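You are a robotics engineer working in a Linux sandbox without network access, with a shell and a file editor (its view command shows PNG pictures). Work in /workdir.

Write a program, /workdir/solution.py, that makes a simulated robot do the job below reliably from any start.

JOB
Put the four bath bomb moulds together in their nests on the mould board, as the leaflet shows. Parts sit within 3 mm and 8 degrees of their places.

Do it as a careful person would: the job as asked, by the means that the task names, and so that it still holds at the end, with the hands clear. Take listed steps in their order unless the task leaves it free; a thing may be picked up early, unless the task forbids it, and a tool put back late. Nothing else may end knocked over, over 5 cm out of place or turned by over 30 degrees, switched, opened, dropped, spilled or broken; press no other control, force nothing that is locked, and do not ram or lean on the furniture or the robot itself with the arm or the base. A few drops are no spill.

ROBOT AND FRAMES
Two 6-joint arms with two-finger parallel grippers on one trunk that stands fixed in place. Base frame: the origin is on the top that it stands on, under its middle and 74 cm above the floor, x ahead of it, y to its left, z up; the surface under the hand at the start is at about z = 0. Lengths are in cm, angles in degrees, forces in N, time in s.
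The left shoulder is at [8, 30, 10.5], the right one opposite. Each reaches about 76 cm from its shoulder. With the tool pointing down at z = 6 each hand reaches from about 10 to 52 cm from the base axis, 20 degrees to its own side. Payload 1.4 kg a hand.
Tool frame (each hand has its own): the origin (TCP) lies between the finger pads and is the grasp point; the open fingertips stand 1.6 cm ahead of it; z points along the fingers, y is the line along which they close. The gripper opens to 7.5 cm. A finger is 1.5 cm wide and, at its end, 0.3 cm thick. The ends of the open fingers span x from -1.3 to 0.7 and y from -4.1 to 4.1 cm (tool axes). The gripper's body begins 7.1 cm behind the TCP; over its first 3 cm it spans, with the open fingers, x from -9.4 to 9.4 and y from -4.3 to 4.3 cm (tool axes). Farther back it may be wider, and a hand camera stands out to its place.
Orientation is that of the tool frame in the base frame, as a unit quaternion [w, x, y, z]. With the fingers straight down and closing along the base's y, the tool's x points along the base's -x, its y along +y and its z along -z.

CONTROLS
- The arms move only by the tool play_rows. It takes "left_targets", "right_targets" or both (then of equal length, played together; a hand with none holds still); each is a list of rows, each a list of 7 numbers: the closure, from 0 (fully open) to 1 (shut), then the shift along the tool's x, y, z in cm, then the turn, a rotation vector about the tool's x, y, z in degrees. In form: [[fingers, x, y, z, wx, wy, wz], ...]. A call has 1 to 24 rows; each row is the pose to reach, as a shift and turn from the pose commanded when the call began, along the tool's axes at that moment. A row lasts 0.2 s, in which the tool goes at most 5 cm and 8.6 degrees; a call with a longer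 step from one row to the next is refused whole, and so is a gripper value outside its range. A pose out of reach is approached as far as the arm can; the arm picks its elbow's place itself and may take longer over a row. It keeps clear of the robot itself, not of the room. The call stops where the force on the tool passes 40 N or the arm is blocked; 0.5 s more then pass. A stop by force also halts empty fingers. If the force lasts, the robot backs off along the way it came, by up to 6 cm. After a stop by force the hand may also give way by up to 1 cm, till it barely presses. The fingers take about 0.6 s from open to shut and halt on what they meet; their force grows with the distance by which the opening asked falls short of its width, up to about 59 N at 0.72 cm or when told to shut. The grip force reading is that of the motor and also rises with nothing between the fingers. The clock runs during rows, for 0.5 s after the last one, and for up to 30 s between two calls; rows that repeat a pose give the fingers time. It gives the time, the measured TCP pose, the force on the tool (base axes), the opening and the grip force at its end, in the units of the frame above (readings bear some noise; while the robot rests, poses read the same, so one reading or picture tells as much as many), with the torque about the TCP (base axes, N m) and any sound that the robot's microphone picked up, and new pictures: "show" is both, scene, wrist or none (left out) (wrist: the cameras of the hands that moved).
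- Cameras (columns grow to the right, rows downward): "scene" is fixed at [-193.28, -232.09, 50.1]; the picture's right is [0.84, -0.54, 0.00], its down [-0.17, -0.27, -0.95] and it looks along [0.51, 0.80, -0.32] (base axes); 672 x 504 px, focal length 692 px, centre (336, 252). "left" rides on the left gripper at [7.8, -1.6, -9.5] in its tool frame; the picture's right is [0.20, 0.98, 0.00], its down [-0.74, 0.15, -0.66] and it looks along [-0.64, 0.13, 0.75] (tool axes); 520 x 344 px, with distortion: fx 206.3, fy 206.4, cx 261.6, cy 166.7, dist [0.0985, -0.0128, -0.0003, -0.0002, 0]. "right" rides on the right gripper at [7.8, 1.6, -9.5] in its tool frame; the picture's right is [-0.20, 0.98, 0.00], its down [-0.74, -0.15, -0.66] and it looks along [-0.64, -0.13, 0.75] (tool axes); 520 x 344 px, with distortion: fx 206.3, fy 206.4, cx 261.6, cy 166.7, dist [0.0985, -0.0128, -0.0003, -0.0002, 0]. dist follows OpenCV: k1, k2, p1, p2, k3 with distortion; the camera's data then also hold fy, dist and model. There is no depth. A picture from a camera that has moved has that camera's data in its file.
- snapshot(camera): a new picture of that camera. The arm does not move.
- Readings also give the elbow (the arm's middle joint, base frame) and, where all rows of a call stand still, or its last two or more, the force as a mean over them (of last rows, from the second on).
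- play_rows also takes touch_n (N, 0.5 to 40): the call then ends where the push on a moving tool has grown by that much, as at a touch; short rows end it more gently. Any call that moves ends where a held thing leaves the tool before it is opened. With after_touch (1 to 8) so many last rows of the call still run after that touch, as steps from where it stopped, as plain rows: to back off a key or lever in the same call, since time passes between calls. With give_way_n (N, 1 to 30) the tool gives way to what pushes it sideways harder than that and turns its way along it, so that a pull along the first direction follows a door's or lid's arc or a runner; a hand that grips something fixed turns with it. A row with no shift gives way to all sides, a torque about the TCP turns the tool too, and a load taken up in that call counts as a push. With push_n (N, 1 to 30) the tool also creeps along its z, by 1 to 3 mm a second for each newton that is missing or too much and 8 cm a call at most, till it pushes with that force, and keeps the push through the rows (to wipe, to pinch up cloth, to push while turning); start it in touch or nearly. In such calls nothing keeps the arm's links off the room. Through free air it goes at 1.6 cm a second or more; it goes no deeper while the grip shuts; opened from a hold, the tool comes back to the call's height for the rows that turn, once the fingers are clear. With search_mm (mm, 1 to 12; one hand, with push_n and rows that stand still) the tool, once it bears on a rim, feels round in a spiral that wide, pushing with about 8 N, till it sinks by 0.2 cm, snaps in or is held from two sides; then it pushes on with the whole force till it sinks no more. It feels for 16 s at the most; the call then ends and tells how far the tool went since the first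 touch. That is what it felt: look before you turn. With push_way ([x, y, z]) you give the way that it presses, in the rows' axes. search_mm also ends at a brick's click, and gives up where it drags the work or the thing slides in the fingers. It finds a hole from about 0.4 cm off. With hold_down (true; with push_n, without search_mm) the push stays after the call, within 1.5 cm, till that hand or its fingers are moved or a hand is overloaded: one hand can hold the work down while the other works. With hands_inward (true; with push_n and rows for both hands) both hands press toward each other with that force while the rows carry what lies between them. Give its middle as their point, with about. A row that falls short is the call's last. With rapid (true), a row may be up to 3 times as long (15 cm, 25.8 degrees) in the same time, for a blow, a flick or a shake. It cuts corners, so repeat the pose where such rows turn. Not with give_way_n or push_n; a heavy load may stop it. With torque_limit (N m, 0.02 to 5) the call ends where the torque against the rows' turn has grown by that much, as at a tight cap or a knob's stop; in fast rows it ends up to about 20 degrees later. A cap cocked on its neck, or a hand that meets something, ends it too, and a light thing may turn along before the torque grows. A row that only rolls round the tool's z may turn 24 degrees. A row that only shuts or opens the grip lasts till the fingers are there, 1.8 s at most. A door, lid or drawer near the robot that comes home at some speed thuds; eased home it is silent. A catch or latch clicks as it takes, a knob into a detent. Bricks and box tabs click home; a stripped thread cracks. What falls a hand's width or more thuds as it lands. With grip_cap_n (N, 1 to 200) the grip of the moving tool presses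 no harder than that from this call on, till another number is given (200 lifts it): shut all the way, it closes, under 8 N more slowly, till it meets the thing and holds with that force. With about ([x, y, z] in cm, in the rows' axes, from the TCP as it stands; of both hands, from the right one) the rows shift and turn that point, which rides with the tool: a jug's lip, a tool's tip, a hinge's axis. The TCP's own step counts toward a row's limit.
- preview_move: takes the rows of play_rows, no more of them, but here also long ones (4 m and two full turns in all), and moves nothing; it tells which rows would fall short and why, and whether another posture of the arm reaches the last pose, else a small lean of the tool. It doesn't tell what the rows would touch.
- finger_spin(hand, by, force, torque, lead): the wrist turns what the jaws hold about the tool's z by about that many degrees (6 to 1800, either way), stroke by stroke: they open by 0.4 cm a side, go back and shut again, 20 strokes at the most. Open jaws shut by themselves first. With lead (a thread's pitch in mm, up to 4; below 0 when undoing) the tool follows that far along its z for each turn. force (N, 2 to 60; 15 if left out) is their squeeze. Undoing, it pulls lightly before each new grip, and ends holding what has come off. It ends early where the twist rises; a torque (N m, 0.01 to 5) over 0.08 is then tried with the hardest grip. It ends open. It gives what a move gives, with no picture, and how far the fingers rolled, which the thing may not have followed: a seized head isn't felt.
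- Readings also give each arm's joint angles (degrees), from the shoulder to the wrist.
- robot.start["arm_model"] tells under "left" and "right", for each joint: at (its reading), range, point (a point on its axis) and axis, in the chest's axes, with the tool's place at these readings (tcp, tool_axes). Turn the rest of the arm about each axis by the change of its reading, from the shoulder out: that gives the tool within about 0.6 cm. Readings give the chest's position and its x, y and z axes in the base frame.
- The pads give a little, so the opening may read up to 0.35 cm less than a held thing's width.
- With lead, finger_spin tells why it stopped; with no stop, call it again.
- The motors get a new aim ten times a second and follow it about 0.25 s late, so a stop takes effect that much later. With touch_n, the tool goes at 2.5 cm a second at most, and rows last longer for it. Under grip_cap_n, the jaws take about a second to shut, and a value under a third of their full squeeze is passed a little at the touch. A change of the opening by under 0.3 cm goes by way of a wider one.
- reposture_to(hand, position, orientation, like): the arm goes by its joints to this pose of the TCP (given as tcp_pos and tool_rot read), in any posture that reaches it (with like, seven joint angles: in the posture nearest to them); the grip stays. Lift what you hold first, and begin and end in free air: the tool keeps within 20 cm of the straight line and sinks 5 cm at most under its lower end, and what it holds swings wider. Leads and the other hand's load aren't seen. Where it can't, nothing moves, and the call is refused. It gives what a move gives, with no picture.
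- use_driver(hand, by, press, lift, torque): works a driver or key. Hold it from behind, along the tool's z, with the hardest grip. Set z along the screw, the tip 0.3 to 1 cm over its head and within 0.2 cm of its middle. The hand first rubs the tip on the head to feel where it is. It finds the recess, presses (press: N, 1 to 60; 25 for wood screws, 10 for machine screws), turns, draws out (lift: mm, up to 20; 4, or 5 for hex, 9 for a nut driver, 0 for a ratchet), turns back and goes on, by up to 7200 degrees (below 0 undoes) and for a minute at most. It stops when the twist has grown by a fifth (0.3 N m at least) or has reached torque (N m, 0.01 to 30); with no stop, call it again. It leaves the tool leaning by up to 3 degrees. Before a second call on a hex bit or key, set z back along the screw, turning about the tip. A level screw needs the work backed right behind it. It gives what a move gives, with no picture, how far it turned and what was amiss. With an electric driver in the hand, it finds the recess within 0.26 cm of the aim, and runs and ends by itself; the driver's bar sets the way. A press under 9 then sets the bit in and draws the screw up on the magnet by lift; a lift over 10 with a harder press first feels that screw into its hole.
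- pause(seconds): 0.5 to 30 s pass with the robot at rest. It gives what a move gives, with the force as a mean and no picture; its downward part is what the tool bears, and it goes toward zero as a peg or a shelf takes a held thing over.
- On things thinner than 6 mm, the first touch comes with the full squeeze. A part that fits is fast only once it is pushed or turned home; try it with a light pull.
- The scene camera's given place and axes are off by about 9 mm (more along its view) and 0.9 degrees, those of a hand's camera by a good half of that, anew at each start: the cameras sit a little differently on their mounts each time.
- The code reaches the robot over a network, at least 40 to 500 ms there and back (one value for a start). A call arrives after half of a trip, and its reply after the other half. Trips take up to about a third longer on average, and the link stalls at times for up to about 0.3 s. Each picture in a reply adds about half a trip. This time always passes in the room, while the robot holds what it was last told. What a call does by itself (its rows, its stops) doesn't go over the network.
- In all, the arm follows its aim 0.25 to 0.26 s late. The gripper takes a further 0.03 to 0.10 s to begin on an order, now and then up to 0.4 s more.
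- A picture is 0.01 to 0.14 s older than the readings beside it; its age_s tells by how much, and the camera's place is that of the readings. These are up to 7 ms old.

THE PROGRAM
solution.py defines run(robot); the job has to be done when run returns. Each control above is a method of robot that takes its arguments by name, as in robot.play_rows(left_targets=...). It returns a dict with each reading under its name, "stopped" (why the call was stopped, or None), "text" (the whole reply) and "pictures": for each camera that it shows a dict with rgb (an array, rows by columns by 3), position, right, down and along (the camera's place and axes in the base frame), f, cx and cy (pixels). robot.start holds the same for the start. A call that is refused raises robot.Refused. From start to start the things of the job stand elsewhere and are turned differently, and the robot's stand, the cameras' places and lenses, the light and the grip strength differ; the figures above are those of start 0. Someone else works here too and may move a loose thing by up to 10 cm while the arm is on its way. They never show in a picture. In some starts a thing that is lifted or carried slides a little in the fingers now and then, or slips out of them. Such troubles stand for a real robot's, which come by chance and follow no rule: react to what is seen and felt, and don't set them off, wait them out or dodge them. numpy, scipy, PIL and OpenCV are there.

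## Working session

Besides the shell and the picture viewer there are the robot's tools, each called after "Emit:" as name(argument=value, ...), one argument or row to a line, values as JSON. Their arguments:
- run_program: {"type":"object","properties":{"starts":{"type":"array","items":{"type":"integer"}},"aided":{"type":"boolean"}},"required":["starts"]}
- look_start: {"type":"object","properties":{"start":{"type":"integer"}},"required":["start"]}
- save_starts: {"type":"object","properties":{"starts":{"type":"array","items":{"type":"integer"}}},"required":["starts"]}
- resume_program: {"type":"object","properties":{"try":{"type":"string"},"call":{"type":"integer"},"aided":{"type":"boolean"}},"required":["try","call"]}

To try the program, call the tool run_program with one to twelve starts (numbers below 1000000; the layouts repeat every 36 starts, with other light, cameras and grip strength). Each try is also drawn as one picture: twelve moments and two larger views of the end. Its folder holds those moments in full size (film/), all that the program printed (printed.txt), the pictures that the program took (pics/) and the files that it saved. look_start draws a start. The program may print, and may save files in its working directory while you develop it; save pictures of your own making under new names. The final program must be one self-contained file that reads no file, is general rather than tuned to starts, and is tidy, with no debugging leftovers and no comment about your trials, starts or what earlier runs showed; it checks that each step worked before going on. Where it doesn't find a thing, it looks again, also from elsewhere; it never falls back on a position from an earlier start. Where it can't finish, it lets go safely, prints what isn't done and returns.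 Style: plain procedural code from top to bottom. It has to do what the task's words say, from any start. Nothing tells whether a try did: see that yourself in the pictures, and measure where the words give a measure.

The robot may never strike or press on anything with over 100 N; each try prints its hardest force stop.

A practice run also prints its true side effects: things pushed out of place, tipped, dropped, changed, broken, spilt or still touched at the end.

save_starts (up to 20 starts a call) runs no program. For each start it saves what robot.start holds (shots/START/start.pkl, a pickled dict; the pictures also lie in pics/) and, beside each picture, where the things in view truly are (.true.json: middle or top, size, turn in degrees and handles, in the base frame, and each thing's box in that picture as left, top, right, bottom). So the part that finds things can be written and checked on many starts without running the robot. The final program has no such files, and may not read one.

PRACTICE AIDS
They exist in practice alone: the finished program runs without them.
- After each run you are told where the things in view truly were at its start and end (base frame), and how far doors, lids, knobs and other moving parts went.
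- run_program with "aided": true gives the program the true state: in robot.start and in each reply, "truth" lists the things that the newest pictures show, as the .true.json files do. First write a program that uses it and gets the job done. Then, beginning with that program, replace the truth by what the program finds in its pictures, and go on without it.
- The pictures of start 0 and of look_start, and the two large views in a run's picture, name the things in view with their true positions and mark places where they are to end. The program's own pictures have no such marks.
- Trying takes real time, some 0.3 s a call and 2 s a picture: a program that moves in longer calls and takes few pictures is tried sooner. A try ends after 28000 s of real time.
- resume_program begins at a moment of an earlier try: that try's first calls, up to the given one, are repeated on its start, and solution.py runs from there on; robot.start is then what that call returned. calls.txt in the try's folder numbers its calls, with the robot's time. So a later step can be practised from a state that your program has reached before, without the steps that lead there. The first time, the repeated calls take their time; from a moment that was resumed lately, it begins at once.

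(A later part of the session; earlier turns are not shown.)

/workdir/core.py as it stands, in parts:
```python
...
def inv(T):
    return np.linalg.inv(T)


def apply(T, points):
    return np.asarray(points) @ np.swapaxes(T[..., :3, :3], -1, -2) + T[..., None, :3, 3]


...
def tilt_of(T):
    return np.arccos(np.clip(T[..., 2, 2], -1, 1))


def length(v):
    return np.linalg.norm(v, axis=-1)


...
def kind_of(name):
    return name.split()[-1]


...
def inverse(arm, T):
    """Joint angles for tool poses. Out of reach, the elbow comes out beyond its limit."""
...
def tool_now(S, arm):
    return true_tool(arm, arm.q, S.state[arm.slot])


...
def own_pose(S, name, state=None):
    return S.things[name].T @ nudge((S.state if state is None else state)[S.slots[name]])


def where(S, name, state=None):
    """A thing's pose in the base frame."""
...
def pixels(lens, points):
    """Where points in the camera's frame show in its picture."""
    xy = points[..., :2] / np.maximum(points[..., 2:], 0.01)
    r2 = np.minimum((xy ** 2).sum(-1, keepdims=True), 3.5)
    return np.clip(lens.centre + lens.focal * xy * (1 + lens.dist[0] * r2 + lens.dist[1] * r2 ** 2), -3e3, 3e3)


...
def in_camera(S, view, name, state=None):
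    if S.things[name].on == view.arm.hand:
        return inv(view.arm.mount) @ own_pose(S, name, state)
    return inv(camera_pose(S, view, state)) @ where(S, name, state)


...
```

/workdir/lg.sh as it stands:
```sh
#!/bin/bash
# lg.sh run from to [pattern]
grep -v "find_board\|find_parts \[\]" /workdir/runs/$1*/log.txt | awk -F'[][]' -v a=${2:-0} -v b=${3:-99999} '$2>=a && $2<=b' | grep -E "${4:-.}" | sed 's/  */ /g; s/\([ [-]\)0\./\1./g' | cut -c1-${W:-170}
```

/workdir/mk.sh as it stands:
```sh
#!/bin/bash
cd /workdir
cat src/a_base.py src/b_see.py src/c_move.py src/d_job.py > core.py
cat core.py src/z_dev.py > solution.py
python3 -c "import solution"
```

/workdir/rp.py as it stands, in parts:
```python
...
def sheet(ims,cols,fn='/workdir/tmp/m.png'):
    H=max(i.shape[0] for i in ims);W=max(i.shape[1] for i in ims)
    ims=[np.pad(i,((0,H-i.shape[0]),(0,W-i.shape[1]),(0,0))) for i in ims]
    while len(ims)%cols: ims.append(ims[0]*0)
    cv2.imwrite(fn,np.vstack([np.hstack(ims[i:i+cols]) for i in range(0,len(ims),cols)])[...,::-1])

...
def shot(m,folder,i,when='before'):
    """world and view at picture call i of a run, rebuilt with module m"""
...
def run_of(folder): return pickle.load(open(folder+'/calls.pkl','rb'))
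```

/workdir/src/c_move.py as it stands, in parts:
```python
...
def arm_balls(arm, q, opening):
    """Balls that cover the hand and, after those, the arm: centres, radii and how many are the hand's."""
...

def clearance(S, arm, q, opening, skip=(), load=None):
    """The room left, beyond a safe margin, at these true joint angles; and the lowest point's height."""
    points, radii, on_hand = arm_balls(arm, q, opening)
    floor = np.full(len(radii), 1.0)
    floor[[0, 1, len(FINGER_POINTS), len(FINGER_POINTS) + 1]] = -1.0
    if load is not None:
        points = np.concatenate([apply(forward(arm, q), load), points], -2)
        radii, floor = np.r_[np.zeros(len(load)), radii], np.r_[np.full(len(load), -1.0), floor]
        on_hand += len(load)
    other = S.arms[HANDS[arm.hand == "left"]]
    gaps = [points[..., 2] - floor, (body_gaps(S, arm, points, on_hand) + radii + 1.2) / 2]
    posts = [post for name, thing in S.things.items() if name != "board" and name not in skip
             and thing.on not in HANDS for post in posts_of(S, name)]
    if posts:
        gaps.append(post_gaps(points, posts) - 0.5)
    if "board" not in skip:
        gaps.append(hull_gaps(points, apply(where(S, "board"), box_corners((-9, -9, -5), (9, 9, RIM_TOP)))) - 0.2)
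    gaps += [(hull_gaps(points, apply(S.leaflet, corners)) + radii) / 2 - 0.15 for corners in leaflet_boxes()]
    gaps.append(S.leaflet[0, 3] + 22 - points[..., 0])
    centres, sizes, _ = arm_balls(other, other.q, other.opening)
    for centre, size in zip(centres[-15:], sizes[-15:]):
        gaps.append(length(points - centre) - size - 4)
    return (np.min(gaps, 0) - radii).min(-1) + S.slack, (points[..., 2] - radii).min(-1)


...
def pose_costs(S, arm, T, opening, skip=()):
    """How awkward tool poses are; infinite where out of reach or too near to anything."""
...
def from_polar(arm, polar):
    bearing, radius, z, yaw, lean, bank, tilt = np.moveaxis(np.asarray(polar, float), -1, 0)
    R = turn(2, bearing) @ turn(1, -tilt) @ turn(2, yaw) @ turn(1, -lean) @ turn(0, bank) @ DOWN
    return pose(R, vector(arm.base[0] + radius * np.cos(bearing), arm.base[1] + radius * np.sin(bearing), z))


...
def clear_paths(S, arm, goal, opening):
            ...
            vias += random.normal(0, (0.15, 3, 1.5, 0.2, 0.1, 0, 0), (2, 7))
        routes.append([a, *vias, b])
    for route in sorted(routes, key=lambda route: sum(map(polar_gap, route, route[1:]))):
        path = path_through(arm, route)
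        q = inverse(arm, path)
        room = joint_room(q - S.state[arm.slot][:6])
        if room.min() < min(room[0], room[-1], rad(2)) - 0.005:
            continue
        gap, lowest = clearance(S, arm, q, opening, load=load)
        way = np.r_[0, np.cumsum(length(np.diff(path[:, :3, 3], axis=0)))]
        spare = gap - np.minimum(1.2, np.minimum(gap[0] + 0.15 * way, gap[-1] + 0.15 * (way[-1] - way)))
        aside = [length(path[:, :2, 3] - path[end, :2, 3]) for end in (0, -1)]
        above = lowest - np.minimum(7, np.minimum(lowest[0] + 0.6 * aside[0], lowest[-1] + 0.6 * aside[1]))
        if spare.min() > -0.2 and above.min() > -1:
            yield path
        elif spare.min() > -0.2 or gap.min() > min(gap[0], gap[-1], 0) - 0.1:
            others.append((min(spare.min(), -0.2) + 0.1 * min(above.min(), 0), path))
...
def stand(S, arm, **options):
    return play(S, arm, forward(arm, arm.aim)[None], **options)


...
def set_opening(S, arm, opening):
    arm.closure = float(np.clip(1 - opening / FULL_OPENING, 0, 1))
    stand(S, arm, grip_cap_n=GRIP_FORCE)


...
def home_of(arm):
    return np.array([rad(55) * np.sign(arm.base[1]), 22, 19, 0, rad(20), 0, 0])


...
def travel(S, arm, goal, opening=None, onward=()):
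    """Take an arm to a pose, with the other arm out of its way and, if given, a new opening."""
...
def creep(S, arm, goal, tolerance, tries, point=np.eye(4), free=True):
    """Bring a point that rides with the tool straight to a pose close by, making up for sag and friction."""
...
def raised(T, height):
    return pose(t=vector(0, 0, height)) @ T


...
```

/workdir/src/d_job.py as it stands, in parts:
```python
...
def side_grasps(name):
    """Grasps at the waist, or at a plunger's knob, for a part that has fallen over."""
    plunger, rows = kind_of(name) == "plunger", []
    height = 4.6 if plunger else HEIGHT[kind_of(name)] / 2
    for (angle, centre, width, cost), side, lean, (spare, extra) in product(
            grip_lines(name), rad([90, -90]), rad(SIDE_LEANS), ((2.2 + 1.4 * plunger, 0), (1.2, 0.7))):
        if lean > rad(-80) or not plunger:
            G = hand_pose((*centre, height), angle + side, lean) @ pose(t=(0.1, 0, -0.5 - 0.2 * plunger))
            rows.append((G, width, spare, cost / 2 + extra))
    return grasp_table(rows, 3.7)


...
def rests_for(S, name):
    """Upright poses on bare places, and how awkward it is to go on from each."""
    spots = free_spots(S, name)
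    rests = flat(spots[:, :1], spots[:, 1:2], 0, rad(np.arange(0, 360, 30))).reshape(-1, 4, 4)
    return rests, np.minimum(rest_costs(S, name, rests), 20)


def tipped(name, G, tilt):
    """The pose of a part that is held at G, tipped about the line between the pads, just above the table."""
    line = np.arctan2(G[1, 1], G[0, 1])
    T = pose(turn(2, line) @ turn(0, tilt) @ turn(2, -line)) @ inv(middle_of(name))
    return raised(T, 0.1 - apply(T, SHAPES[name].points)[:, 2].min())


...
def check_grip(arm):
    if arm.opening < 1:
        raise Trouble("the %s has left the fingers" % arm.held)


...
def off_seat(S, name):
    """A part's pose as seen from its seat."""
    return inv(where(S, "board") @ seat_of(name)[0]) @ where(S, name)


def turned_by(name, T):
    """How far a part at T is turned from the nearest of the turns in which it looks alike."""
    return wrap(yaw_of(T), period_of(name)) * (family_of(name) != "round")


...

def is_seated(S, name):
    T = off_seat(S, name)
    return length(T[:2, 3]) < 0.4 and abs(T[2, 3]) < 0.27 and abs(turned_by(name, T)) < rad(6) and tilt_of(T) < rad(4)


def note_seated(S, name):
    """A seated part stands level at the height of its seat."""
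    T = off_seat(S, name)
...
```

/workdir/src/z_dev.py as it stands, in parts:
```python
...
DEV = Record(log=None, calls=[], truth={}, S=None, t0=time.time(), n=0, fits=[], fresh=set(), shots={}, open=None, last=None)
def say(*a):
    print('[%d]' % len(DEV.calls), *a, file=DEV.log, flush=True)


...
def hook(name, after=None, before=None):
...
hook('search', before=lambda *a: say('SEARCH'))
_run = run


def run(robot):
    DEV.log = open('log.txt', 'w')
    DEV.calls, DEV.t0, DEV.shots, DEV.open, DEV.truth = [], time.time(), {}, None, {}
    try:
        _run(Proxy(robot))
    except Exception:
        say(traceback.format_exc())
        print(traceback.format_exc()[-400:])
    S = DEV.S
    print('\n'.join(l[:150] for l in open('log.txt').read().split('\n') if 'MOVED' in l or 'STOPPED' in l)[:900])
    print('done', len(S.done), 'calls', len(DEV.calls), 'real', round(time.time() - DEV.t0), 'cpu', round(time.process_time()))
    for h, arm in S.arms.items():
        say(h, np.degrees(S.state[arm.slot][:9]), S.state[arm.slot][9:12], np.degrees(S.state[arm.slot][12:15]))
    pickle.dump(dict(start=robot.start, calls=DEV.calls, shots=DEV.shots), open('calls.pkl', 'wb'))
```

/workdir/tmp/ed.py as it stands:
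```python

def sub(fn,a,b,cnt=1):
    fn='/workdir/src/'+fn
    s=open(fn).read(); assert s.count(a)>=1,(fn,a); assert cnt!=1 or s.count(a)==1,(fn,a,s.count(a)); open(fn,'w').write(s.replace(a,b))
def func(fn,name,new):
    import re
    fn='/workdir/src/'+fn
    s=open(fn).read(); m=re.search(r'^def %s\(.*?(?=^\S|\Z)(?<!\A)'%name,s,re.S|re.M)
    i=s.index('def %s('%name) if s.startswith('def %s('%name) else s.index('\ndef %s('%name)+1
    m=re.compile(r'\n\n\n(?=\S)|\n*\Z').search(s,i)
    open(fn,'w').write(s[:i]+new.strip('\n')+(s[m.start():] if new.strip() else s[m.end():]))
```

```bash
cd /workdir/tmp; cat > p6.py <<'EOF'
from ed import *
sub('z_dev.py','''_run = run
''','''DROPS = {'heart base': 60, 'star sleeve': 65, 'heart sleeve': 65, 'hexagon cup': 65, 'round cup': 60, 'round plunger': 65, 'star plunger': 65}


def practice_drop(S, arm, name):
    if name not in DEV.drops:
        return
    tilt, G = DEV.drops.pop(name), inv(own_pose(S, name))
    rests, onward = rests_for(S, name)
    T = np.vstack([raised(rests @ tipped(name, G, rad(t)), 5) @ G for t in (tilt, -tilt)])
    costs = pose_costs(S, arm, T, 7) + np.random.default_rng(len(DEV.calls)).uniform(0, 1.5, len(T)) + 99 * (T[:, 0, 3] < 20)
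    travel(S, arm, T[costs.argmin()])
    say('PRACTICE DROP', name, where(S, name)[:3, 3])
    DEV.last = name
    set_opening(S, arm, arm.opening + 2)
    stand(S, arm)
    creep(S, arm, raised(tool_now(S, arm), 3), .5, 1)
    set_opening(S, arm, 0)
    stand(S, arm)
    check_grip(arm)


hook('hover', before=practice_drop)
_run = run
''')
sub('z_dev.py','''    DEV.log = open('log.txt', 'w')
''','''    DEV.log, DEV.drops = open('log.txt', 'w'), dict(DROPS)
''')
EOF
python3 p6.py; cd ..; ./mk.sh
```

```text
(no output)
```

Emit:
run_program(
  starts=[2],
  aided=true,
)

```text
start 2: the program ran to its end; ended at 1572 s after 763 calls; force stops 0; side effects: none; picture: runs/015_start2/film.png
truly, at the start (base frame, cm): mould board middle [33.4, 1.0, 0.9], turned -90.0 degrees; heart mould sleeve middle [46.5, -29.0, 2.2], turned 0.0 degrees; heart mould plunger middle [17.1, -3.3, 2.7], turned 164.0 degrees; star mould sleeve middle [19.6, 36.1, 2.2], turned -99.0 degrees; star mould plunger middle [33.7, 21.2, 3.1], turned -33.0 degrees; round mould cup middle [29.1, 31.5, 2.6], turned 68.0 degrees; round mould plunger middle [31.6, -18.0, 3.1], turned -161.0 degrees; hexagon mould cup middle [37.0, -36.5, 2.2], turned -92.0 degrees; hexagon mould plunger middle [28.5, 39.8, 2.7], turned 18.0 degrees; sleeve pan middle [32.4, 24.5, 0.6], turned -90.0 degrees; plunger pan middle [32.4, -22.5, 0.6], turned -90.0 degrees; red hose plug middle [37.2, 46.0, 4.5], turned -90.0 degrees; blue hose plug middle [37.2, 51.5, 4.5], turned -90.0 degrees; mould leaflet middle [52.9, 1.0, 13.3], turned -90.0 degrees; red air hose middle [24.1, 55.0, 1.1]; bath bomb press middle [47.1, 68.0, 14.4], turned -90.0 degrees
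truly, at the end (base frame, cm): mould board middle [33.4, 1.0, 0.9], turned -90.0 degrees; heart mould sleeve middle [37.6, 5.3, 3.4], turned -90.0 degrees; heart mould plunger middle [37.6, 5.4, 5.3], turned -90.0 degrees; star mould sleeve middle [37.7, -3.4, 3.4], turned 18.0 degrees; star mould plunger middle [37.5, -3.4, 5.3], turned 126.0 degrees; round mould cup middle [29.4, 5.3, 3.4], turned 134.0 degrees; round mould plunger middle [29.4, 5.3, 5.3], turned 143.0 degrees; hexagon mould cup middle [29.4, -3.2, 3.4], turned -30.0 degrees; hexagon mould plunger middle [29.3, -3.2, 5.3], turned -90.0 degrees; plunger pan middle [32.5, -22.5, 0.6], turned -90.0 degrees; sleeve pan middle [34.8, 24.6, 0.6], turned -93.0 degrees; bath bomb press middle [47.1, 68.0, 14.4], turned -90.0 degrees
heart base: the heart base has left the fingers
star sleeve: the star sleeve has left the fingers
heart sleeve: the heart sleeve has left the fingers
hexagon cup: the hexagon cup has left the fingers
round cup: the round cup has left the fingers
round plunger: the round plunger has left the fingers
round plunger: lost sight of the round plunger
round plunger: the left arm would come too near the robot's body
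round plunger: the left arm would come too near the robot's body
star plunger: the star plunger has left the fingers
All four moulds are put together.
[565] MOVED star mould plunger [33.7, 21.2, 3.1] -33.0 -> [35.3, 21.2, 3.1] -35.0 0
[565] MOVED sleeve pan [32.4, 24.5, 0.6] -90.0 -> [34.3, 24.5, 0.6] -93.0 0
[570] MOVED mould leaflet [52.9, 1.0, 13.3] -90.0 -> [53.4, 0.9, 13.3] -91.0 0
done 10 calls 763 real 2277 cpu 199
```

```bash
cd /workdir; W=230 ./lg.sh 015 0 800 'PLAN|DROP|STANCE|RELEASE|TROUBLE|SEAT|MOVED|STOP|TEXT|GUARD|load' | head -130
```

```text
[53] PLAN star base right cost .56 slack 0 polar [ 57.71 15.18 2.47 -31.11 14.01 -. ] theta 14 direct True
[61] load star base w 4.55 s0 stab 69/97 | s0 stab 69/95
[73] SEATED star base rel [.07 .02 .08 .53 .04]
[74] GUARD [23] 24
[75] GUARD [23] 24
[76] GUARD [23] 24
[77] GUARD [23] 24
[78] GUARD [23] 24
[82] PLAN heart base right cost 3.81 slack 0 polar [81.02 50.43 2.24 70.63 42. .01] theta 42 direct True
[93] load heart base w 4.48 s0 heab 66/72 | s1 heab 64/71
[97] PRACTICE DROP heart base [ 26.43 -28.62 7.39]
[102] TROUBLE Trouble('the heart base has left the fingers') 6 ['put_in_place', 'advance', 'insert', 'practice_drop', 'check_grip']
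[117] STANCE True ('table', array([ 33.01, -24.35, .83]), array([-.09, .05, .99]), 6) s1 heab 73/38 | s2 heab 80/31 | s0 heab 73/35 truth {'centre': [34.6, -23.2, 1.1], 'yaw': 25.0, 'tilt': 180}
[119] PLAN heart base right cost 1.33 slack 0 polar [ 11.36 27.54 2.46 -77.86 18.75 3.53] theta 14 direct True
[127] load heart base w 4.62 s2 heab 54/94 | s6 heab 53/94
[140] SEATED heart base rel [-.28 -.09 .03 .98 .56]
[144] PLAN star sleeve left cost 2.93 slack 0 polar [23.27 15.17 3.91 37.66 6.97 -.03] theta 7 direct False
[152] load star sleeve w 5.44 s0 stas 122/97 | s0 stas 122/96
[152] RELEASE .1570773654618587 (array([16. , 6.73, .1 ]), 0, array([-66.8 , 25.53, 3.92, -5.36, 6.73, .08]))
[155] load star sleeve w 5.44 s0 stas 121/96 | s0 stas 122/98
[162] PLAN star sleeve left cost .17 slack 0 polar [-66.77 25.47 3.91 -5.24 14. . ] theta 14 direct True
[170] load star sleeve w 5.44 s0 stas 112/99 | s0 stas 112/99
[171] PRACTICE DROP star sleeve [ 27.05 -30.96 7.36]
[176] TROUBLE Trouble('the star sleeve has left the fingers') 6 ['put_in_place', 'advance', 'insert', 'practice_drop', 'check_grip']
[193] STANCE True ('table', array([ 25.92, -26.47, 3.09]), array([ .25, -.97, . ]), 90) s1 stas 124/20 | s5 stas 145/26 | s7 stas 123/30 truth {'centre': [27.3, -25.7, 3.0], 'yaw': -163.0, 'tilt': 90}
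[194] PLAN star sleeve right cost 5.00 slack 0 polar [ 9.84 20.25 3.99 -85.47 -16.87 -.26] theta 73 direct False
[202] load star sleeve w 5.44 s0 stas 105/93 | s0 stas 105/93
[202] RELEASE 2.722603128449273 (array([15.67, 5.69, 1.35]), 30, array([74.77, 37.41, 3.69, -2.54, 42.7 , .3 ]))
[206] load star sleeve w 5.44 s0 stas 105/95 | s1 stas 105/94
[215] PLAN star sleeve right cost .13 slack 0 polar [74.81 37.35 3.93 -2.8 21. . ] theta 21 direct True
[224] load star sleeve w 5.44 s0 stas 106/98 | s3 stas 106/98
[244] SEATED star sleeve rel [-. -.03 -.02 .35 -.16]
[246] PLAN heart sleeve right cost 1.68 slack 0 polar [-.22 39.17 3.85 89.24 28.06 .16] theta 28 direct True
[254] load heart sleeve w 5.40 s0 heas 96/88 | s0 heas 95/95
[255] PRACTICE DROP heart sleeve [ 27.64 -31.01 7.42]
[260] TROUBLE Trouble('the heart sleeve has left the fingers') 6 ['put_in_place', 'advance', 'insert', 'practice_drop', 'check_grip']
[274] STANCE True ('table', array([ 25.73, -27.7 , 2.94]), array([ .48, -.88, .01]), 89) s1 heas 129/30 | s3 heas 138/38 | s1 heas 106/55 truth {'centre': [27.3, -26.9, 2.9], 'yaw': 31.0, 'tilt': 90}
[276] PLAN heart sleeve right cost 6.22 slack 0 polar [ 6.79 19.84 2.73 111.61 -20.78 -.92] theta 110 direct False
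[285] load heart sleeve w 5.44 s0 heas 89/96 | s1 heas 88/96
[285] RELEASE 3.1855550153104204 (array([ 38.1 , -27.74, 5.19]), 150, array([ 4. , 31.33, 3.17, -2.57, 40.7 , -.15]))
[288] load heart sleeve w 5.44 s0 heas 88/98 | s1 heas 88/100
[296] PLAN heart sleeve right cost .35 slack 0 polar [ 2.83 31.12 3.91 38.17 14. . ] theta 14 direct True
[304] load heart sleeve w 4.85 s0 heas 79/93 | s0 heas 79/93
[322] SEATED heart sleeve rel [-.04 -.01 -.05 1.09 -.28]
[324] PLAN hexagon cup right cost .10 slack 0 polar [-14.57 29.9 3.98 -19.37 13.9 .03] theta 14 direct True
[332] load hexagon cup w 5.00 s0 hexc 90/97 | s0 hexc 90/98
[333] PRACTICE DROP hexagon cup [ 26.69 -27.33 7.67]
[338] TROUBLE Trouble('the hexagon cup has left the fingers') 6 ['put_in_place', 'advance', 'insert', 'practice_drop', 'check_grip']
[351] STANCE True ('table', array([ 24.78, -30.88, 3.06]), array([-.14, -.99, .01]), 89) s9 hexc 117/53 | s9 hexc 120/61 | s10 hexc 117/73 truth {'centre': [26.5, -30.2, 2.9], 'yaw': 174.0, 'tilt': 90}
[352] PLAN hexagon cup right cost 4.29 slack 0 polar [ -3.36 18.79 3.53 -94.33 -34.47 .25] theta 55 direct False
[360] load hexagon cup w 5.77 s0 hexc 66/93 | s1 hexc 66/90
[360] RELEASE 1.0449406855873622 (array([ 35.04, -29.25, .64]), 12, array([ 1.44, 28.92, 3.17, -2.44, 43.4 , -.48]))
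[363] load hexagon cup w 5.77 s0 hexc 67/100 | s2 hexc 67/100
[371] PLAN hexagon cup right cost .12 slack 0 polar [ 1.14 29.28 3.91 28.86 14. . ] theta 14 direct True
[379] load hexagon cup w 5.00 s0 hexc 89/96 | s0 hexc 89/96
[395] SEATED hexagon cup rel [-.01 -.07 .04 .31 -.07]
[399] PLAN round cup left cost 2.39 slack 0 polar [ 2.74 23.28 4.26 -47.73 13.92 -.07] theta 14 direct False
[409] load round cup w 5.37 s0 rouc 85/94 | s0 rouc 92/92
[409] RELEASE .24342247566169659 (array([14.5 , 6.73, .1 ]), 0, array([-69.89, 24.57, 3.89, -5.04, 13.76, -.06]))
[411] load round cup w 5.37 s0 rouc 85/90 | s0 rouc 92/90
[417] PLAN round cup left cost .23 slack 0 polar [-69.87 24.53 3.91 -5.13 14. . ] theta 14 direct True
[425] load round cup w 5.37 s0 rouc 93/92 | s0 rouc 91/93
[426] PRACTICE DROP round cup [ 36.54 -30.48 7.31]
[431] TROUBLE Trouble('the round cup has left the fingers') 6 ['put_in_place', 'advance', 'insert', 'practice_drop', 'check_grip']
[448] STANCE True ('table', array([ 37. , -31.04, 2.37]), array([-., -., 1.]), 0) s0 rouc 100/28 | s0 rouc 75/17 | s1 rouc 100/40 truth {'centre': [38.7, -29.8, 2.6], 'yaw': 76.0, 'tilt': 0}
[449] PLAN round cup right cost .22 slack 0 polar [ -1.84 30.76 4.09 -13.2 14.08 .07] theta 14 direct True
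[457] load round cup w 5.37 s0 rouc 81/96 | s0 rouc 81/96
[473] SEATED round cup rel [ .09 -.05 .06 .53 -.08]
[477] PLAN hexagon plunger left cost 3.24 slack 0 polar [21.49 24.31 6.05 9.09 21. .03] theta 21 direct False
[486] load hexagon plunger w 2.29 s0 hexp 126/80 | s0 hexp 125/81
[486] RELEASE .04270815337714131 (array([14.5 , 6.73, .1 ]), 0, array([-69.85, 24.24, 6.14, -5.17, 20.87, .01]))
[489] load hexagon plunger w 2.29 s0 hexp 125/87 | s0 hexp 126/89
[496] PLAN hexagon plunger left cost .03 slack 0 polar [-70.09 24.4 5.96 10.08 14. . ] theta 14 direct True
[504] load hexagon plunger w 2.33 s0 hexp 120/91 | s0 hexp 119/90
[523] SEATED hexagon plunger rel [-.16 -.15 .16 .31 .53]
[525] PLAN round plunger left cost .27 slack 0 polar [-63.56 54.06 6.36 3.58 27.98 -.05] theta 28 direct True
[535] load round plunger w 2.29 s0 roup 128/89 | s3 roup 128/91
[537] PRACTICE DROP round plunger [29.26 31.41 7.24]
[542] TROUBLE Trouble('the round plunger has left the fingers') 6 ['put_in_place', 'advance', 'insert', 'practice_drop', 'check_grip']
[556] STANCE True ('table', array([26. , 26.06, 2.3 ]), array([-.48, -.83, -.29]), 107) s0 roup 94/14 | s1 roup 148/25 | s0 roup 142/24 truth {'centre': [25.9, 26.3, 2.3], 'yaw': 156.0, 'tilt': 107}
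[560] PLAN round plunger right cost 4.84 slack 0 polar [ 70.77 57.16 2.18 -13.12 44.78 4.04] theta 62 direct False
[565] MOVED star mould plunger [33.7, 21.2, 3.1] -33.0 -> [35.3, 21.2, 3.1] -35.0 0
[565] MOVED sleeve pan [32.4, 24.5, .6] -90.0 -> [34.3, 24.5, .6] -93.0 0
[567] TROUBLE Lost('round plunger') 3 ['put_in_place', 'advance', 'pick']
[570] MOVED mould leaflet [52.9, 1.0, 13.3] -90.0 -> [53.4, .9, 13.3] -91.0 0
[583] STANCE True ('table', array([27.71, 28.54, 2.17]), array([-.94, -.19, -.27]), 106) s3 roup 144/78 | s1 roup 153/66 | s2 roup 145/77 truth {'centre': [27.5, 29.0, 2.3], 'yaw': 101.0, 'tilt': 107}
[587] PLAN round plunger left cost 5.45 slack 0 polar [-5.67 19.54 2.16 17.06 36.61 -.57] theta 69 direct False
[592] GUARD [5 6 7 8] 9
[592] TROUBLE Trouble("the left arm would come too near the robot's body") 4 ['put_in_place', 'advance', 'pick', 'creep']
[596] PLAN round plunger left cost 7.70 slack 0 polar [-5.7 19.68 2.08 17.54 39.51 -.73] theta 69 direct False
[601] GUARD [5 6] 9
[601] TROUBLE Trouble("the left arm would come too near the robot's body") 4 ['put_in_place', 'advance', 'pick', 'creep']
[606] PLAN round plunger left cost 8.81 slack 0 polar [-6.05 19.71 2. 11.16 38.65 17.56] theta 69 direct False
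[618] load round plunger w 2.37 s2 roup 70/74 | s7 roup 66/77
[618] RELEASE 1.833447865519145 (array([18.18, 16.42, .95]), 21, array([-51.43, 18.35, 5.71, 95.28, -44.92, -1.55]))
[621] load round plunger w 2.37 s0 roup 66/80 | s1 roup 66/80
[629] PLAN round plunger left cost .07 slack 0 polar [-51.88 18.03 5.96 36.88 14. . ] theta 14 direct True
[637] load round plunger w 2.33 s0 roup 117/85 | s0 roup 118/84
[653] SEATED round plunger rel [-.07 -.09 .11 .15 .1 ]
[655] PLAN star plunger left cost .10 slack 0 polar [-18.87 30.48 6.33 9.05 21. -.01] theta 21 direct True
[663] load star plunger w 2.33 s0 stap 134/79 | s0 stap 134/80
[665] PRACTICE DROP star plunger [34.54 31.53 7.14]
[670] TROUBLE Trouble('the star plunger has left the fingers') 6 ['put_in_place', 'advance', 'insert', 'practice_drop', 'check_grip']
[684] STANCE True ('table', array([33.8 , 26.47, 2.22]), array([-.35, -.91, -.22]), 103) s1 stap 148/49 | s6 stap 151/27 | s5 stap 115/50 truth {'centre': [33.8, 27.1, 2.1], 'yaw': 152.0, 'tilt': 103}
[687] PLAN star plunger left cost 5.25 slack 0 polar [-11.96 27.55 2.32 82.22 33.91 -3.07] theta 69 direct False
[695] load star plunger w 2.41 s2 stap 77/89 | s8 stap 79/88
[695] RELEASE 2.139609031989766 (array([18.21, 16.39, .84]), 21, array([-52.42, 18.41, 5.52, 100.61, -45.29, 5.89]))
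[697] load star plunger w 2.41 s0 stap 80/75 | s1 stap 79/73
[704] PLAN star plunger left cost .17 slack 0 polar [-52.1 17.94 5.98 37.1 21. . ] theta 21 direct True
[713] load star plunger w 2.29 s0 stap 130/88 | s0 stap 130/90
[733] SEATED star plunger rel [-.08 -.23 .15 .69 .91]
[735] PLAN heart plunger left cost .13 slack 0 polar [-72.81 35.05 6.02 -35.82 14.2 -.05] theta 14 direct True
[743] load heart plunger w 2.33 s0 heap 118/77 | s1 heap 117/80
[759] SEATED heart plunger rel [-.06 -.15 .12 .33 .57]
[762] SEATED hexagon plunger rel [-.09 -.11 .13 .63 .93]
[762] SEATED heart plunger rel [-.07 -.17 .09 .53 .61]
[762] SEATED star sleeve rel [ . -.1 -.03 .76 -.27]
[762] SEATED heart sleeve rel [-.04 -.01 -.06 1.3 -.23]
[762] SEATED hexagon cup rel [-.08 -.06 .01 .06 .03]
[762] SEATED round cup rel [ .03 -.05 -.1 .99 -.08]
[762] SEATED round plunger rel [ .05 -.08 .12 .32 .1 ]
[762] SEATED star plunger rel [-.05 -.17 .06 .32 .29]
```

```bash
cd /workdir; export OMP_NUM_THREADS=1; W=230 ./lg.sh 015 395 400; W=230 ./lg.sh 015 473 478;  W=230 ./lg.sh 015 556 571; rm -f tmp/m.png; python3 - <<'EOF'
from rp import *
import core as m
F='runs/015_start2';D=run_of(F)
np.set_printoptions(precision=1,suppress=True,linewidth=200)
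for i in list(range(395,400))+list(range(556,571)):
    n,k,r=D['calls'][i-1]
    h='right' if 'right_targets' in k else 'left'
    print(i,n,h,len(k.get(h+'_targets',[])),r['text'][:100] if n=='preview_move' else (r[h+'_tcp_pos'],r[h+'_contact_force'],r[h+'_grip_width']))
print([(k,v.get('tilt'),v['yaw']) for k,v in D['shots'][762]['truth'].items()])
print([i for i in D['shots'] if 80<i<142 or 550<i<585])
ims=[]
for i in (83,86,93,120,122,127):
    while i not in D['shots']: i+=1
    S,v=shot(m,F,i,'after'); n='heart base'
    im=cv2.resize(v.rgb,None,fx=4,fy=4,interpolation=cv2.INTER_CUBIC); c=m.pixels(v.arm.lens,m.apply(m.in_camera(S,v,n),[(0,0,.7)]))[0]*4
    ims.append(cv2.getRectSubPix(im,(360,360),(float(int(c[0])),float(int(c[1]))))[::-1,::-1])
sheet(ims,3)
EOF
```

```text
[395] obs err [ .11 -.08 .04 -.07] rel [-.01 -.07 .04 .31 -.07] s3 board 159/100 stas 74/91 heas 44/81 hexc 84/95
[395] SEATED hexagon cup rel [-.01 -.07 .04 .31 -.07]
[399] PLAN round cup left cost 2.39 slack 0 polar [ 2.74 23.28 4.26 -47.73 13.92 -.07] theta 14 direct False
[400] find_parts [('rouc', array([29.44, 30.94, .34]), 'err [ .34 -.56 -.06 -. ]')] s0 rouc 100/91 | s0 rouc 100/91
[473] obs err [ .08 -.08 .06 -. ] rel [ .09 -.05 .06 .53 -.08] s4 board 111/99 stas 112/85 heas 41/82 hexc 75/100 rouc 74/85
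[473] SEATED round cup rel [ .09 -.05 .06 .53 -.08]
[477] PLAN hexagon plunger left cost 3.24 slack 0 polar [21.49 24.31 6.05 9.09 21. .03] theta 21 direct False
[478] find_parts [('hexp', array([29.05, 39.23, .06]), 'err [ .55 -.57 .06 -2.21]')] s2 hexp 148/82 | s2 hexp 148/84
[556] stray [26.26 26. 2. ] reach 29 area 26 whole .94
[556] STANCE True ('table', array([26. , 26.06, 2.3 ]), array([-.48, -.83, -.29]), 107) s0 roup 94/14 | s1 roup 148/25 | s0 roup 142/24 truth {'centre': [25.9, 26.3, 2.3], 'yaw': 156.0, 'tilt': 107}
[560] PLAN round plunger right cost 4.84 slack 0 polar [ 70.77 57.16 2.18 -13.12 44.78 4.04] theta 62 direct False
[563] obs err [ 1.36 1.88 4.29 -. ] s0 roup 144/70 | s1 roup 144/70 | s0 roup 141/76
[565] MOVED star mould plunger [33.7, 21.2, 3.1] -33.0 -> [35.3, 21.2, 3.1] -35.0 0
[565] MOVED sleeve pan [32.4, 24.5, .6] -90.0 -> [34.3, 24.5, .6] -93.0 0
[567] TROUBLE Lost('round plunger') 3 ['put_in_place', 'advance', 'pick']
[568] SEARCH
[570] MOVED mould leaflet [52.9, 1.0, 13.3] -90.0 -> [53.4, .9, 13.3] -91.0 0
[571] find_parts ['stap'] 
[571] stray [28.2 29.11 2. ] reach 39 area 18 whole 1.00
395 play_rows right 1 ([27.77, -2.41, 10.28], [0.6, 0.4, -0.5], 6.29)
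396 play_rows right 14 ([33.31, -24.24, 14.0], [0.0, 0.1, 1.5], 6.29)
397 play_rows right 14 ([20.32, -48.48, 19.71], [0.9, 0.7, -0.4], 6.29)
398 play_rows left 1 ([18.25, 48.2, 19.02], [0.1, 0.0, 0.5], 7.51)
399 play_rows left 22 ([28.35, 32.15, 9.2], [0.1, 0.7, 0.0], 7.51)
556 play_rows left 1 ([20.96, 43.21, 13.16], [-0.1, 0.8, 0.7], 7.51)
557 play_rows left 15 ([18.28, 47.92, 18.96], [-0.7, 0.3, -1.9], 7.51)
558 play_rows right 1 ([20.38, -48.62, 19.7], [0.4, 0.6, -0.6], 6.18)
559 play_rows right 20 ([27.4, -16.91, 16.42], [-0.7, 0.2, -0.3], 6.18)
560 play_rows right 20 ([22.3, 22.69, 10.24], [-0.4, -2.8, -1.6], 6.18)
561 play_rows right 1 ([22.31, 22.67, 10.31], [-0.8, -0.9, -0.4], 6.18)
562 play_rows right 6 ([22.17, 23.49, 8.08], [0.4, 1.0, 1.3], 6.18)
563 play_rows right 1 ([22.17, 23.5, 8.1], [-0.2, -0.4, 0.1], 6.18)
564 play_rows right 10 ([23.26, 25.76, 3.89], [-0.4, -1.2, -0.7], 6.18)
565 play_rows right 1 ([23.23, 26.26, 4.46], [0.0, 2.1, 0.5], 0.11)
566 play_rows right 1 ([23.22, 26.26, 4.42], [-0.2, -0.5, 1.1], 0.11)
567 play_rows right 1 ([23.25, 26.07, 4.26], [0.3, -0.1, 0.2], 6.1)
568 play_rows right 7 ([22.5, 24.5, 7.05], [0.4, 1.3, 0.4], 6.1)
569 play_rows right 1 ([22.46, 24.44, 6.97], [0.4, 0.8, -0.5], 7.51)
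570 play_rows right 13 ([27.34, 10.21, 19.02], [-1.2, -0.3, -0.2], 7.51)
[('mould leaflet', 0, -92.0), ('heart mould sleeve', 0, -90.0), ('star mould sleeve', 180, 18.0), ('mould board', 0, -90.0), ('hexagon mould plunger', 0, -90.0), ('sleeve pan', 0, -93.0), ('round mould cup', 0, 134.0), ('star mould plunger', 0, 126.0), ('round mould plunger', 0, 143.0), ('plunger pan', 0, -90.0), ('hexagon mould cup', 0, -30.0), ('heart mould plunger', 0, -90.0)]
[83, 86, 93, 106, 108, 111, 114, 117, 120, 122, 127, 129, 131, 134, 136, 140, 551, 553, 556, 561, 563, 571, 575, 578, 580, 583]
```

View /workdir/tmp/m.png

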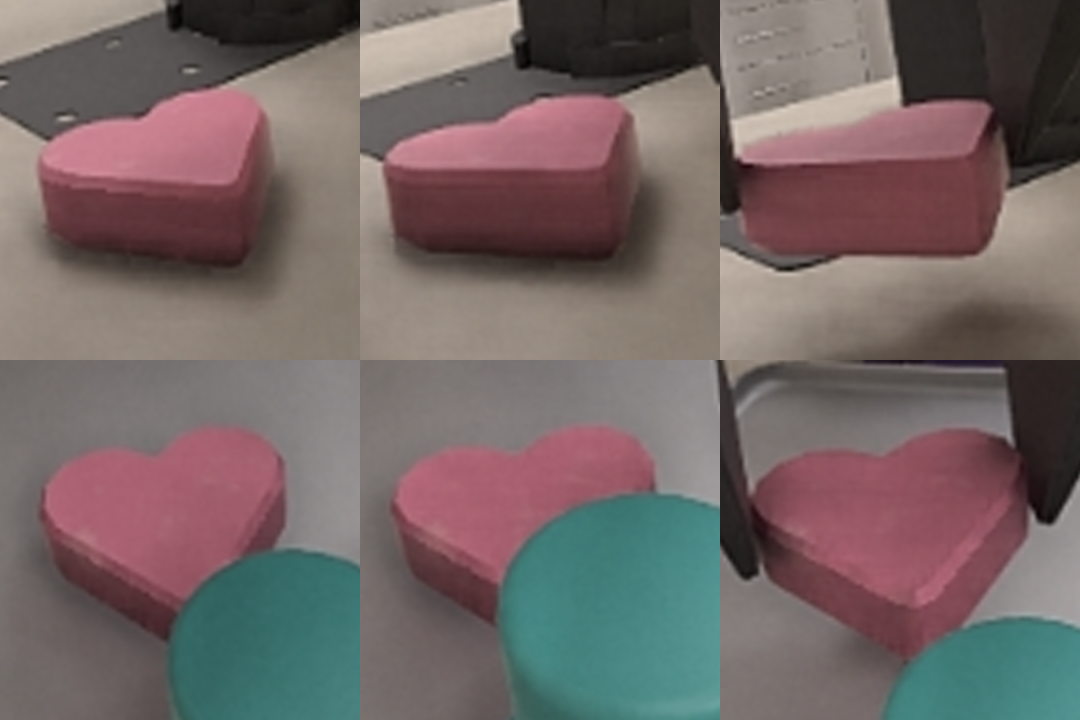

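```bash
cd /workdir; export OMP_NUM_THREADS=1; W=200 ./lg.sh 015 127 140; W=200 ./lg.sh 015 224 244; python3 - <<'EOF'
from rp import *
F='runs/015_start2';D=run_of(F)
last={}
for i in range(555,763):
    n,k,r=D['calls'][i-1]
    for t in r.get('truth') or []:
        if t['name'] in('mould leaflet','sleeve pan'):
            v=(t['centre'],t['yaw'])
            if last.get(t['name'])!=v or i in(564,569): print(i,t['name'],v)
            last[t['name']]=v
print([t for t in D['start']['truth'] if 'pan' in t['name']][:1])
EOF
```

```text
[127] load heart base w 4.62 s2 heab 54/94 | s6 heab 53/94
[129] obs err [ .05 -.01 .12 179.98] rel [ .26 .26 4.82 .42 -.02] s4 board 175/96 stab 76/90 heab 63/85
[130] carry h 1.53 miss [-.04 -.04 -.17] F [.9, -.1, .3] 
[131] obs err [ .01 . .09 179.89] rel [ .02 -.02 1.49 .39 -.11] s2 board 169/95 stab 70/85 heab 63/90
[133] carry h .84 miss [-.05 .01 .04] F [-.2, -.2, -.5] 
[134] obs err [ -.02 -.02 .09 -179.97] rel [-.01 -.05 .79 .25 .03] s2 board 163/96 stab 66/87 heab 63/90
[135] carry h .02 miss [-. -.03 .07] F [.5, .1, 1.1] push
[136] obs err [ -.02 . .02 179.96] rel [-.01 -.02 .02 .26 -.04] s1 board 158/96 stab 66/89 heab 63/77
[140] obs err [ .01 .03 .03 -179.44] rel [-.28 -.09 .03 .98 .56] s6 board 180/96 stab 72/87 heab 66/92
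[140] SEATED heart base rel [-.28 -.09 .03 .98 .56]
[224] load star sleeve w 5.44 s0 stas 106/98 | s3 stas 106/98
[226] obs err [-.18 -.03 .06 35.68] rel [-.22 -.21 5.46 .54 .68] s6 board 165/95 stab 66/81 heab 62/66 stas 106/81
[227] carry h 2.52 miss [ .16 -.08 -.08] F [.2, .3, .3] 
[228] obs err [-.19 -.06 .01 35.75] rel [ .17 .26 2.51 .36 -.25] s0 board 169/96 stab 38/89 heab 56/76 stas 106/94
[230] carry h 1.77 miss [ .01 -.02 .07] F [1.2, .4, .4] 
[231] obs err [-.13 .02 .02 35.72] rel [ .24 .24 1.72 .26 -.28] s10 board 174/96 heab 50/80 stas 106/88 | s9 board 174/97 heab 50/80 stas 106/88
[234] carry h 1.72 miss [.03 . .02] F [-.4, -.5, -.3] 
[235] obs err [-.15 -.01 .02 35.85] rel [ .11 .11 1.72 .13 -.15] s3 board 174/96 heab 48/81 stas 106/92
[236] carry h .84 miss [ .07 -.03 -.01] F [-1.2, -.3, -.8] push
[237] carry h .68 miss [ .03 -.01 -.12] F [.4, -.9, .2] 
[238] obs err [ -.13 -.06 .03 -35.98] rel [.04 .07 .63 .22 .02] s1 board 171/97 heab 31/80 stas 106/96
[239] carry h -.06 miss [ .03 -.07 -.01] F [-.8, -.5, .4] push
[240] obs err [-.18 -.05 . 35.98] rel [-.01 -.03 . .13 -.02] s8 board 174/97 heab 28/64 stas 106/92
[244] obs err [-.17 -.05 -.02 35.84] rel [-. -.03 -.02 .35 -.16] s1 board 179/97 heab 52/65 stas 90/93
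[244] SEATED star sleeve rel [-. -.03 -.02 .35 -.16]
555 sleeve pan ([32.4, 24.5, 0.6], -90.0)
564 sleeve pan ([32.4, 24.5, 0.6], -90.0)
565 sleeve pan ([34.3, 24.5, 0.6], -93.0)
569 sleeve pan ([34.3, 24.5, 0.6], -93.0)
570 mould leaflet ([53.4, 0.9, 13.3], -91.0)
612 sleeve pan ([34.7, 24.5, 0.6], -93.0)
615 sleeve pan ([34.7, 24.6, 0.6], -93.0)
619 mould leaflet ([53.6, 0.8, 13.3], -92.0)
692 sleeve pan ([34.8, 24.6, 0.6], -93.0)
[{'name': 'sleeve pan', 'centre': [32.4, 24.5, 0.6], 'size': [21.5, 20.0, 1.1], 'yaw': -90.0, 'tilt': 0, 'foot_top_z': [0.0, 1.1]}]
```

```bash
cd /workdir/tmp; cat > p7.py <<'EOF'
from ed import *
sub('c_move.py','''def clearance(S, arm, q, opening, skip=(), load=None):
    """The room left, beyond a safe margin, at these true joint angles; and the lowest point's height."""''',
'''def clearance(S, arm, q, opening, skip=(), load=None, other_parked=True):
    """The room left, beyond a safe margin, at these true joint angles; and the lowest point's height."""''')
sub('c_move.py','''    centres, sizes, _ = arm_balls(other, other.q, other.opening)
''','''    other_q = inverse(other, from_polar(other, home_of(other))) if other_parked else other.q
    centres, sizes, _ = arm_balls(other, other_q, other.opening)
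''')
sub('c_move.py','clearance(S, arm, q, opening, load=load)','clearance(S, arm, q, opening, load=load, other_parked=False)')
sub('d_job.py','((2.2 + 1.4 * plunger, 0), (1.2, 0.7))','((2.2, 0), (1.2, 0.7))')
func('d_job.py','is_seated','''
def is_seated(S, name):
    """A part that is level and all the way down is held in its place by the nest or the part around it."""
    T = off_seat(S, name)
    return (length(T[:2, 3]) < 0.55 and abs(T[2, 3]) < (0.36 if kind_of(name) == "plunger" else 0.27)
            and abs(turned_by(name, T)) < rad(14 if kind_of(name) == "base" else 7) and tilt_of(T) < rad(4))
''')
sub('z_dev.py',"DROPS = {'heart base': 60, 'star sleeve': 65, 'heart sleeve': 65, 'hexagon cup': 65, 'round cup': 60, 'round plunger': 65, 'star plunger': 65}","DROPS = {}")
EOF
python3 p7.py; cd ..; ./mk.sh
```

```text
(no output)
```

Emit:
run_program(
  starts=[3,17,22],
  aided=true,
)

```text
start 3: the program ran to its end; ended at 726 s after 401 calls; force stops 0; side effects: none; picture: runs/016_start3/film.png
truly, at the start (base frame, cm): mould board middle [28.3, 5.1, 0.9], turned -90.0 degrees; heart mould base middle [12.3, 47.2, 0.7], turned 111.0 degrees; heart mould sleeve middle [14.0, -23.8, 2.2], turned 69.0 degrees; heart mould plunger middle [33.3, -20.2, 3.1], turned -73.0 degrees; star mould base middle [12.1, -10.4, 0.7], turned -86.0 degrees; star mould sleeve middle [25.3, 23.9, 2.6], turned 133.0 degrees; round mould cup middle [45.4, 36.1, 2.2], turned -148.0 degrees; round mould plunger middle [22.8, -14.5, 3.1], turned 81.0 degrees; hexagon mould cup middle [18.3, -35.6, 2.2], turned 86.0 degrees; hexagon mould plunger middle [14.0, 5.1, 2.7], turned 105.0 degrees; sleeve pan middle [27.4, 29.5, 0.6], turned -90.0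 degrees; mould leaflet middle [47.9, 6.0, 13.3], turned -90.0 degrees; plunger pan middle [27.4, -17.5, 0.6], turned -90.0 degrees; red hose plug middle [32.2, 51.0, 4.5], turned -90.0 degrees; blue hose plug middle [32.2, 56.5, 4.5], turned -90.0 degrees; blue air hose middle [22.6, 60.5, 1.5]
truly, at the end (base frame, cm): mould board middle [28.3, 5.1, 0.9], turned -90.0 degrees; heart mould base middle [32.5, 9.3, 1.9], turned -90.0 degrees; heart mould sleeve middle [32.5, 9.3, 3.4], turned -90.0 degrees; heart mould plunger middle [32.5, 9.3, 5.3], turned -90.0 degrees; star mould sleeve middle [32.5, 0.7, 3.4], turned 126.0 degrees; star mould plunger middle [32.7, 0.8, 5.3], turned -90.0 degrees; round mould cup middle [24.4, 9.3, 3.4], turned 180.0 degrees; round mould plunger middle [24.4, 9.3, 5.3], turned 109.0 degrees; hexagon mould cup middle [24.3, 0.8, 3.4], turned -29.0 degrees; hexagon mould plunger middle [24.3, 0.7, 5.3], turned 91.0 degrees; red hose plug middle [32.2, 51.0, 4.5], turned -90.0 degrees; red air hose middle [19.1, 60.0, 1.1]; blue air hose middle [22.6, 60.5, 1.5]; blue hose plug middle [32.2, 56.5, 4.5], turned -90.0 degrees; blue hose plug middle [32.2, 64.5, 4.5], turned -90.0 degrees; sleeve pan middle [27.4, 29.5, 0.6], turned -90.0 degrees
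heart base: lost sight of the heart base
All four moulds are put together.

done 10 calls 401 real 1137 cpu 76

start 17: the program ran to its end; ended at 626 s after 345 calls; force stops 0; side effects: none; picture: runs/016_start17/film.png
truly, at the start (base frame, cm): mould board middle [32.7, -19.3, 0.9], turned -88.0 degrees; heart mould base middle [51.5, 8.0, 0.7], turned -64.0 degrees; heart mould sleeve middle [30.6, -49.9, 2.6], turned -98.0 degrees; heart mould plunger middle [38.3, -48.1, 3.1], turned -30.0 degrees; star mould base middle [15.5, -59.2, 0.7], turned 107.0 degrees; star mould plunger middle [15.4, -9.4, 2.7], turned 22.0 degrees; round mould cup middle [27.8, -2.8, 2.6], turned -26.0 degrees; round mould plunger middle [17.2, -38.3, 2.7], turned 146.0 degrees; hexagon mould cup middle [42.8, -58.7, 2.2], turned -130.0 degrees; hexagon mould plunger middle [30.0, 20.4, 2.7], turned -137.0 degrees; blue hose plug middle [37.2, 31.5, 4.5], turned -90.0 degrees; red hose plug middle [37.2, 26.0, 4.5], turned -90.0 degrees; blue air hose middle [27.6, 35.5, 1.5]; blue hose plug middle [37.2, 39.5, 4.5], turned -90.0 degrees; red air hose middle [24.1, 35.0, 1.1]; red hose plug middle [37.2, 44.0, 4.5], turned -90.0 degrees
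truly, at the end (base frame, cm): mould board middle [32.6, -19.3, 0.9], turned -88.0 degrees; heart mould base middle [36.7, -14.9, 1.9], turned -86.0 degrees; heart mould plunger middle [36.7, -14.9, 5.3], turned -86.0 degrees; star mould base middle [37.2, -23.6, 1.9], turned -160.0 degrees; star mould sleeve middle [37.2, -23.6, 3.4], turned -160.0 degrees; star mould plunger middle [37.2, -23.4, 5.3], turned -16.0 degrees; round mould cup middle [28.5, -15.2, 3.4], turned -24.0 degrees; hexagon mould cup middle [28.8, -23.8, 3.4], turned -87.0 degrees; hexagon mould plunger middle [28.8, -23.8, 5.3], turned 153.0 degrees; red air hose middle [24.1, 35.0, 1.1]; plunger pan middle [32.4, -42.5, 0.6], turned -90.0 degrees; bath bomb press middle [47.1, 48.0, 14.4], turned -90.0 degrees; divider pan middle [33.4, -44.0, -11.3], turned -90.0 degrees; sampler box middle [25.4, -19.0, -9.7], turned -90.0 degrees; mould leaflet middle [52.9, -19.0, 13.3], turned -90.0 degrees
heart sleeve: lost sight of the heart sleeve
All four moulds are put together.

done 10 calls 345 real 997 cpu 69

start 22: the program ran to its end; ended at 586 s after 337 calls; force stops 0; side effects: none; picture: runs/016_start22/film.png
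truly, at the start (base frame, cm): mould board middle [33.4, -19.0, 0.9], turned -90.0 degrees; heart mould sleeve middle [18.9, -36.6, 2.2], turned -6.0 degrees; heart mould plunger middle [54.3, -45.4, 2.7], turned 97.0 degrees; star mould base middle [33.6, -36.4, 1.1], turned 101.0 degrees; star mould sleeve middle [10.2, -5.1, 2.2], turned 53.0 degrees; star mould plunger middle [36.2, 3.6, 3.1], turned -82.0 degrees; round mould cup middle [51.3, 9.3, 2.2], turned 78.0 degrees; round mould plunger middle [14.7, -21.5, 2.7], turned -117.0 degrees; hexagon mould cup middle [13.4, -51.3, 2.2], turned -24.0 degrees; hexagon mould plunger middle [26.3, 6.9, 3.1], turned -129.0 degrees; blue hose plug middle [37.2, 31.5, 4.5], turned -90.0 degrees; red hose plug middle [37.2, 26.0, 4.5], turned -90.0 degrees; blue air hose middle [27.6, 35.5, 1.5]; blue hose plug middle [37.2, 39.5, 4.5], turned -90.0 degrees; red air hose middle [24.1, 35.0, 1.1]; mould leaflet middle [52.9, -19.0, 13.3], turned -90.0 degrees
truly, at the end (base frame, cm): mould board middle [33.4, -19.0, 0.9], turned -90.0 degrees; heart mould sleeve middle [37.6, -14.7, 3.4], turned -89.0 degrees; heart mould plunger middle [37.6, -14.7, 5.3], turned -88.0 degrees; star mould sleeve middle [37.8, -23.3, 3.4], turned -90.0 degrees; star mould plunger middle [37.9, -23.3, 5.3], turned -90.0 degrees; round mould cup middle [29.4, -14.7, 3.4], turned 47.0 degrees; round mould plunger middle [29.4, -14.7, 5.3], turned -89.0 degrees; hexagon mould cup middle [29.4, -23.3, 3.4], turned 90.0 degrees; hexagon mould plunger middle [29.4, -23.3, 5.3], turned -150.0 degrees; plunger pan middle [32.4, -42.5, 0.6], turned -90.0 degrees; red air hose middle [24.1, 35.0, 1.1]; blue air hose middle [27.6, 35.5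, 1.5]; blue hose plug middle [37.2, 39.5, 4.5], turned -90.0 degrees; blue hose plug middle [37.2, 31.5, 4.5], turned -90.0 degrees; bath bomb press middle [47.1, 48.0, 14.4], turned -90.0 degrees; red hose plug middle [37.2, 26.0, 4.5], turned -90.0 degrees
All four moulds are put together.

done 10 calls 337 real 940 cpu 81
```

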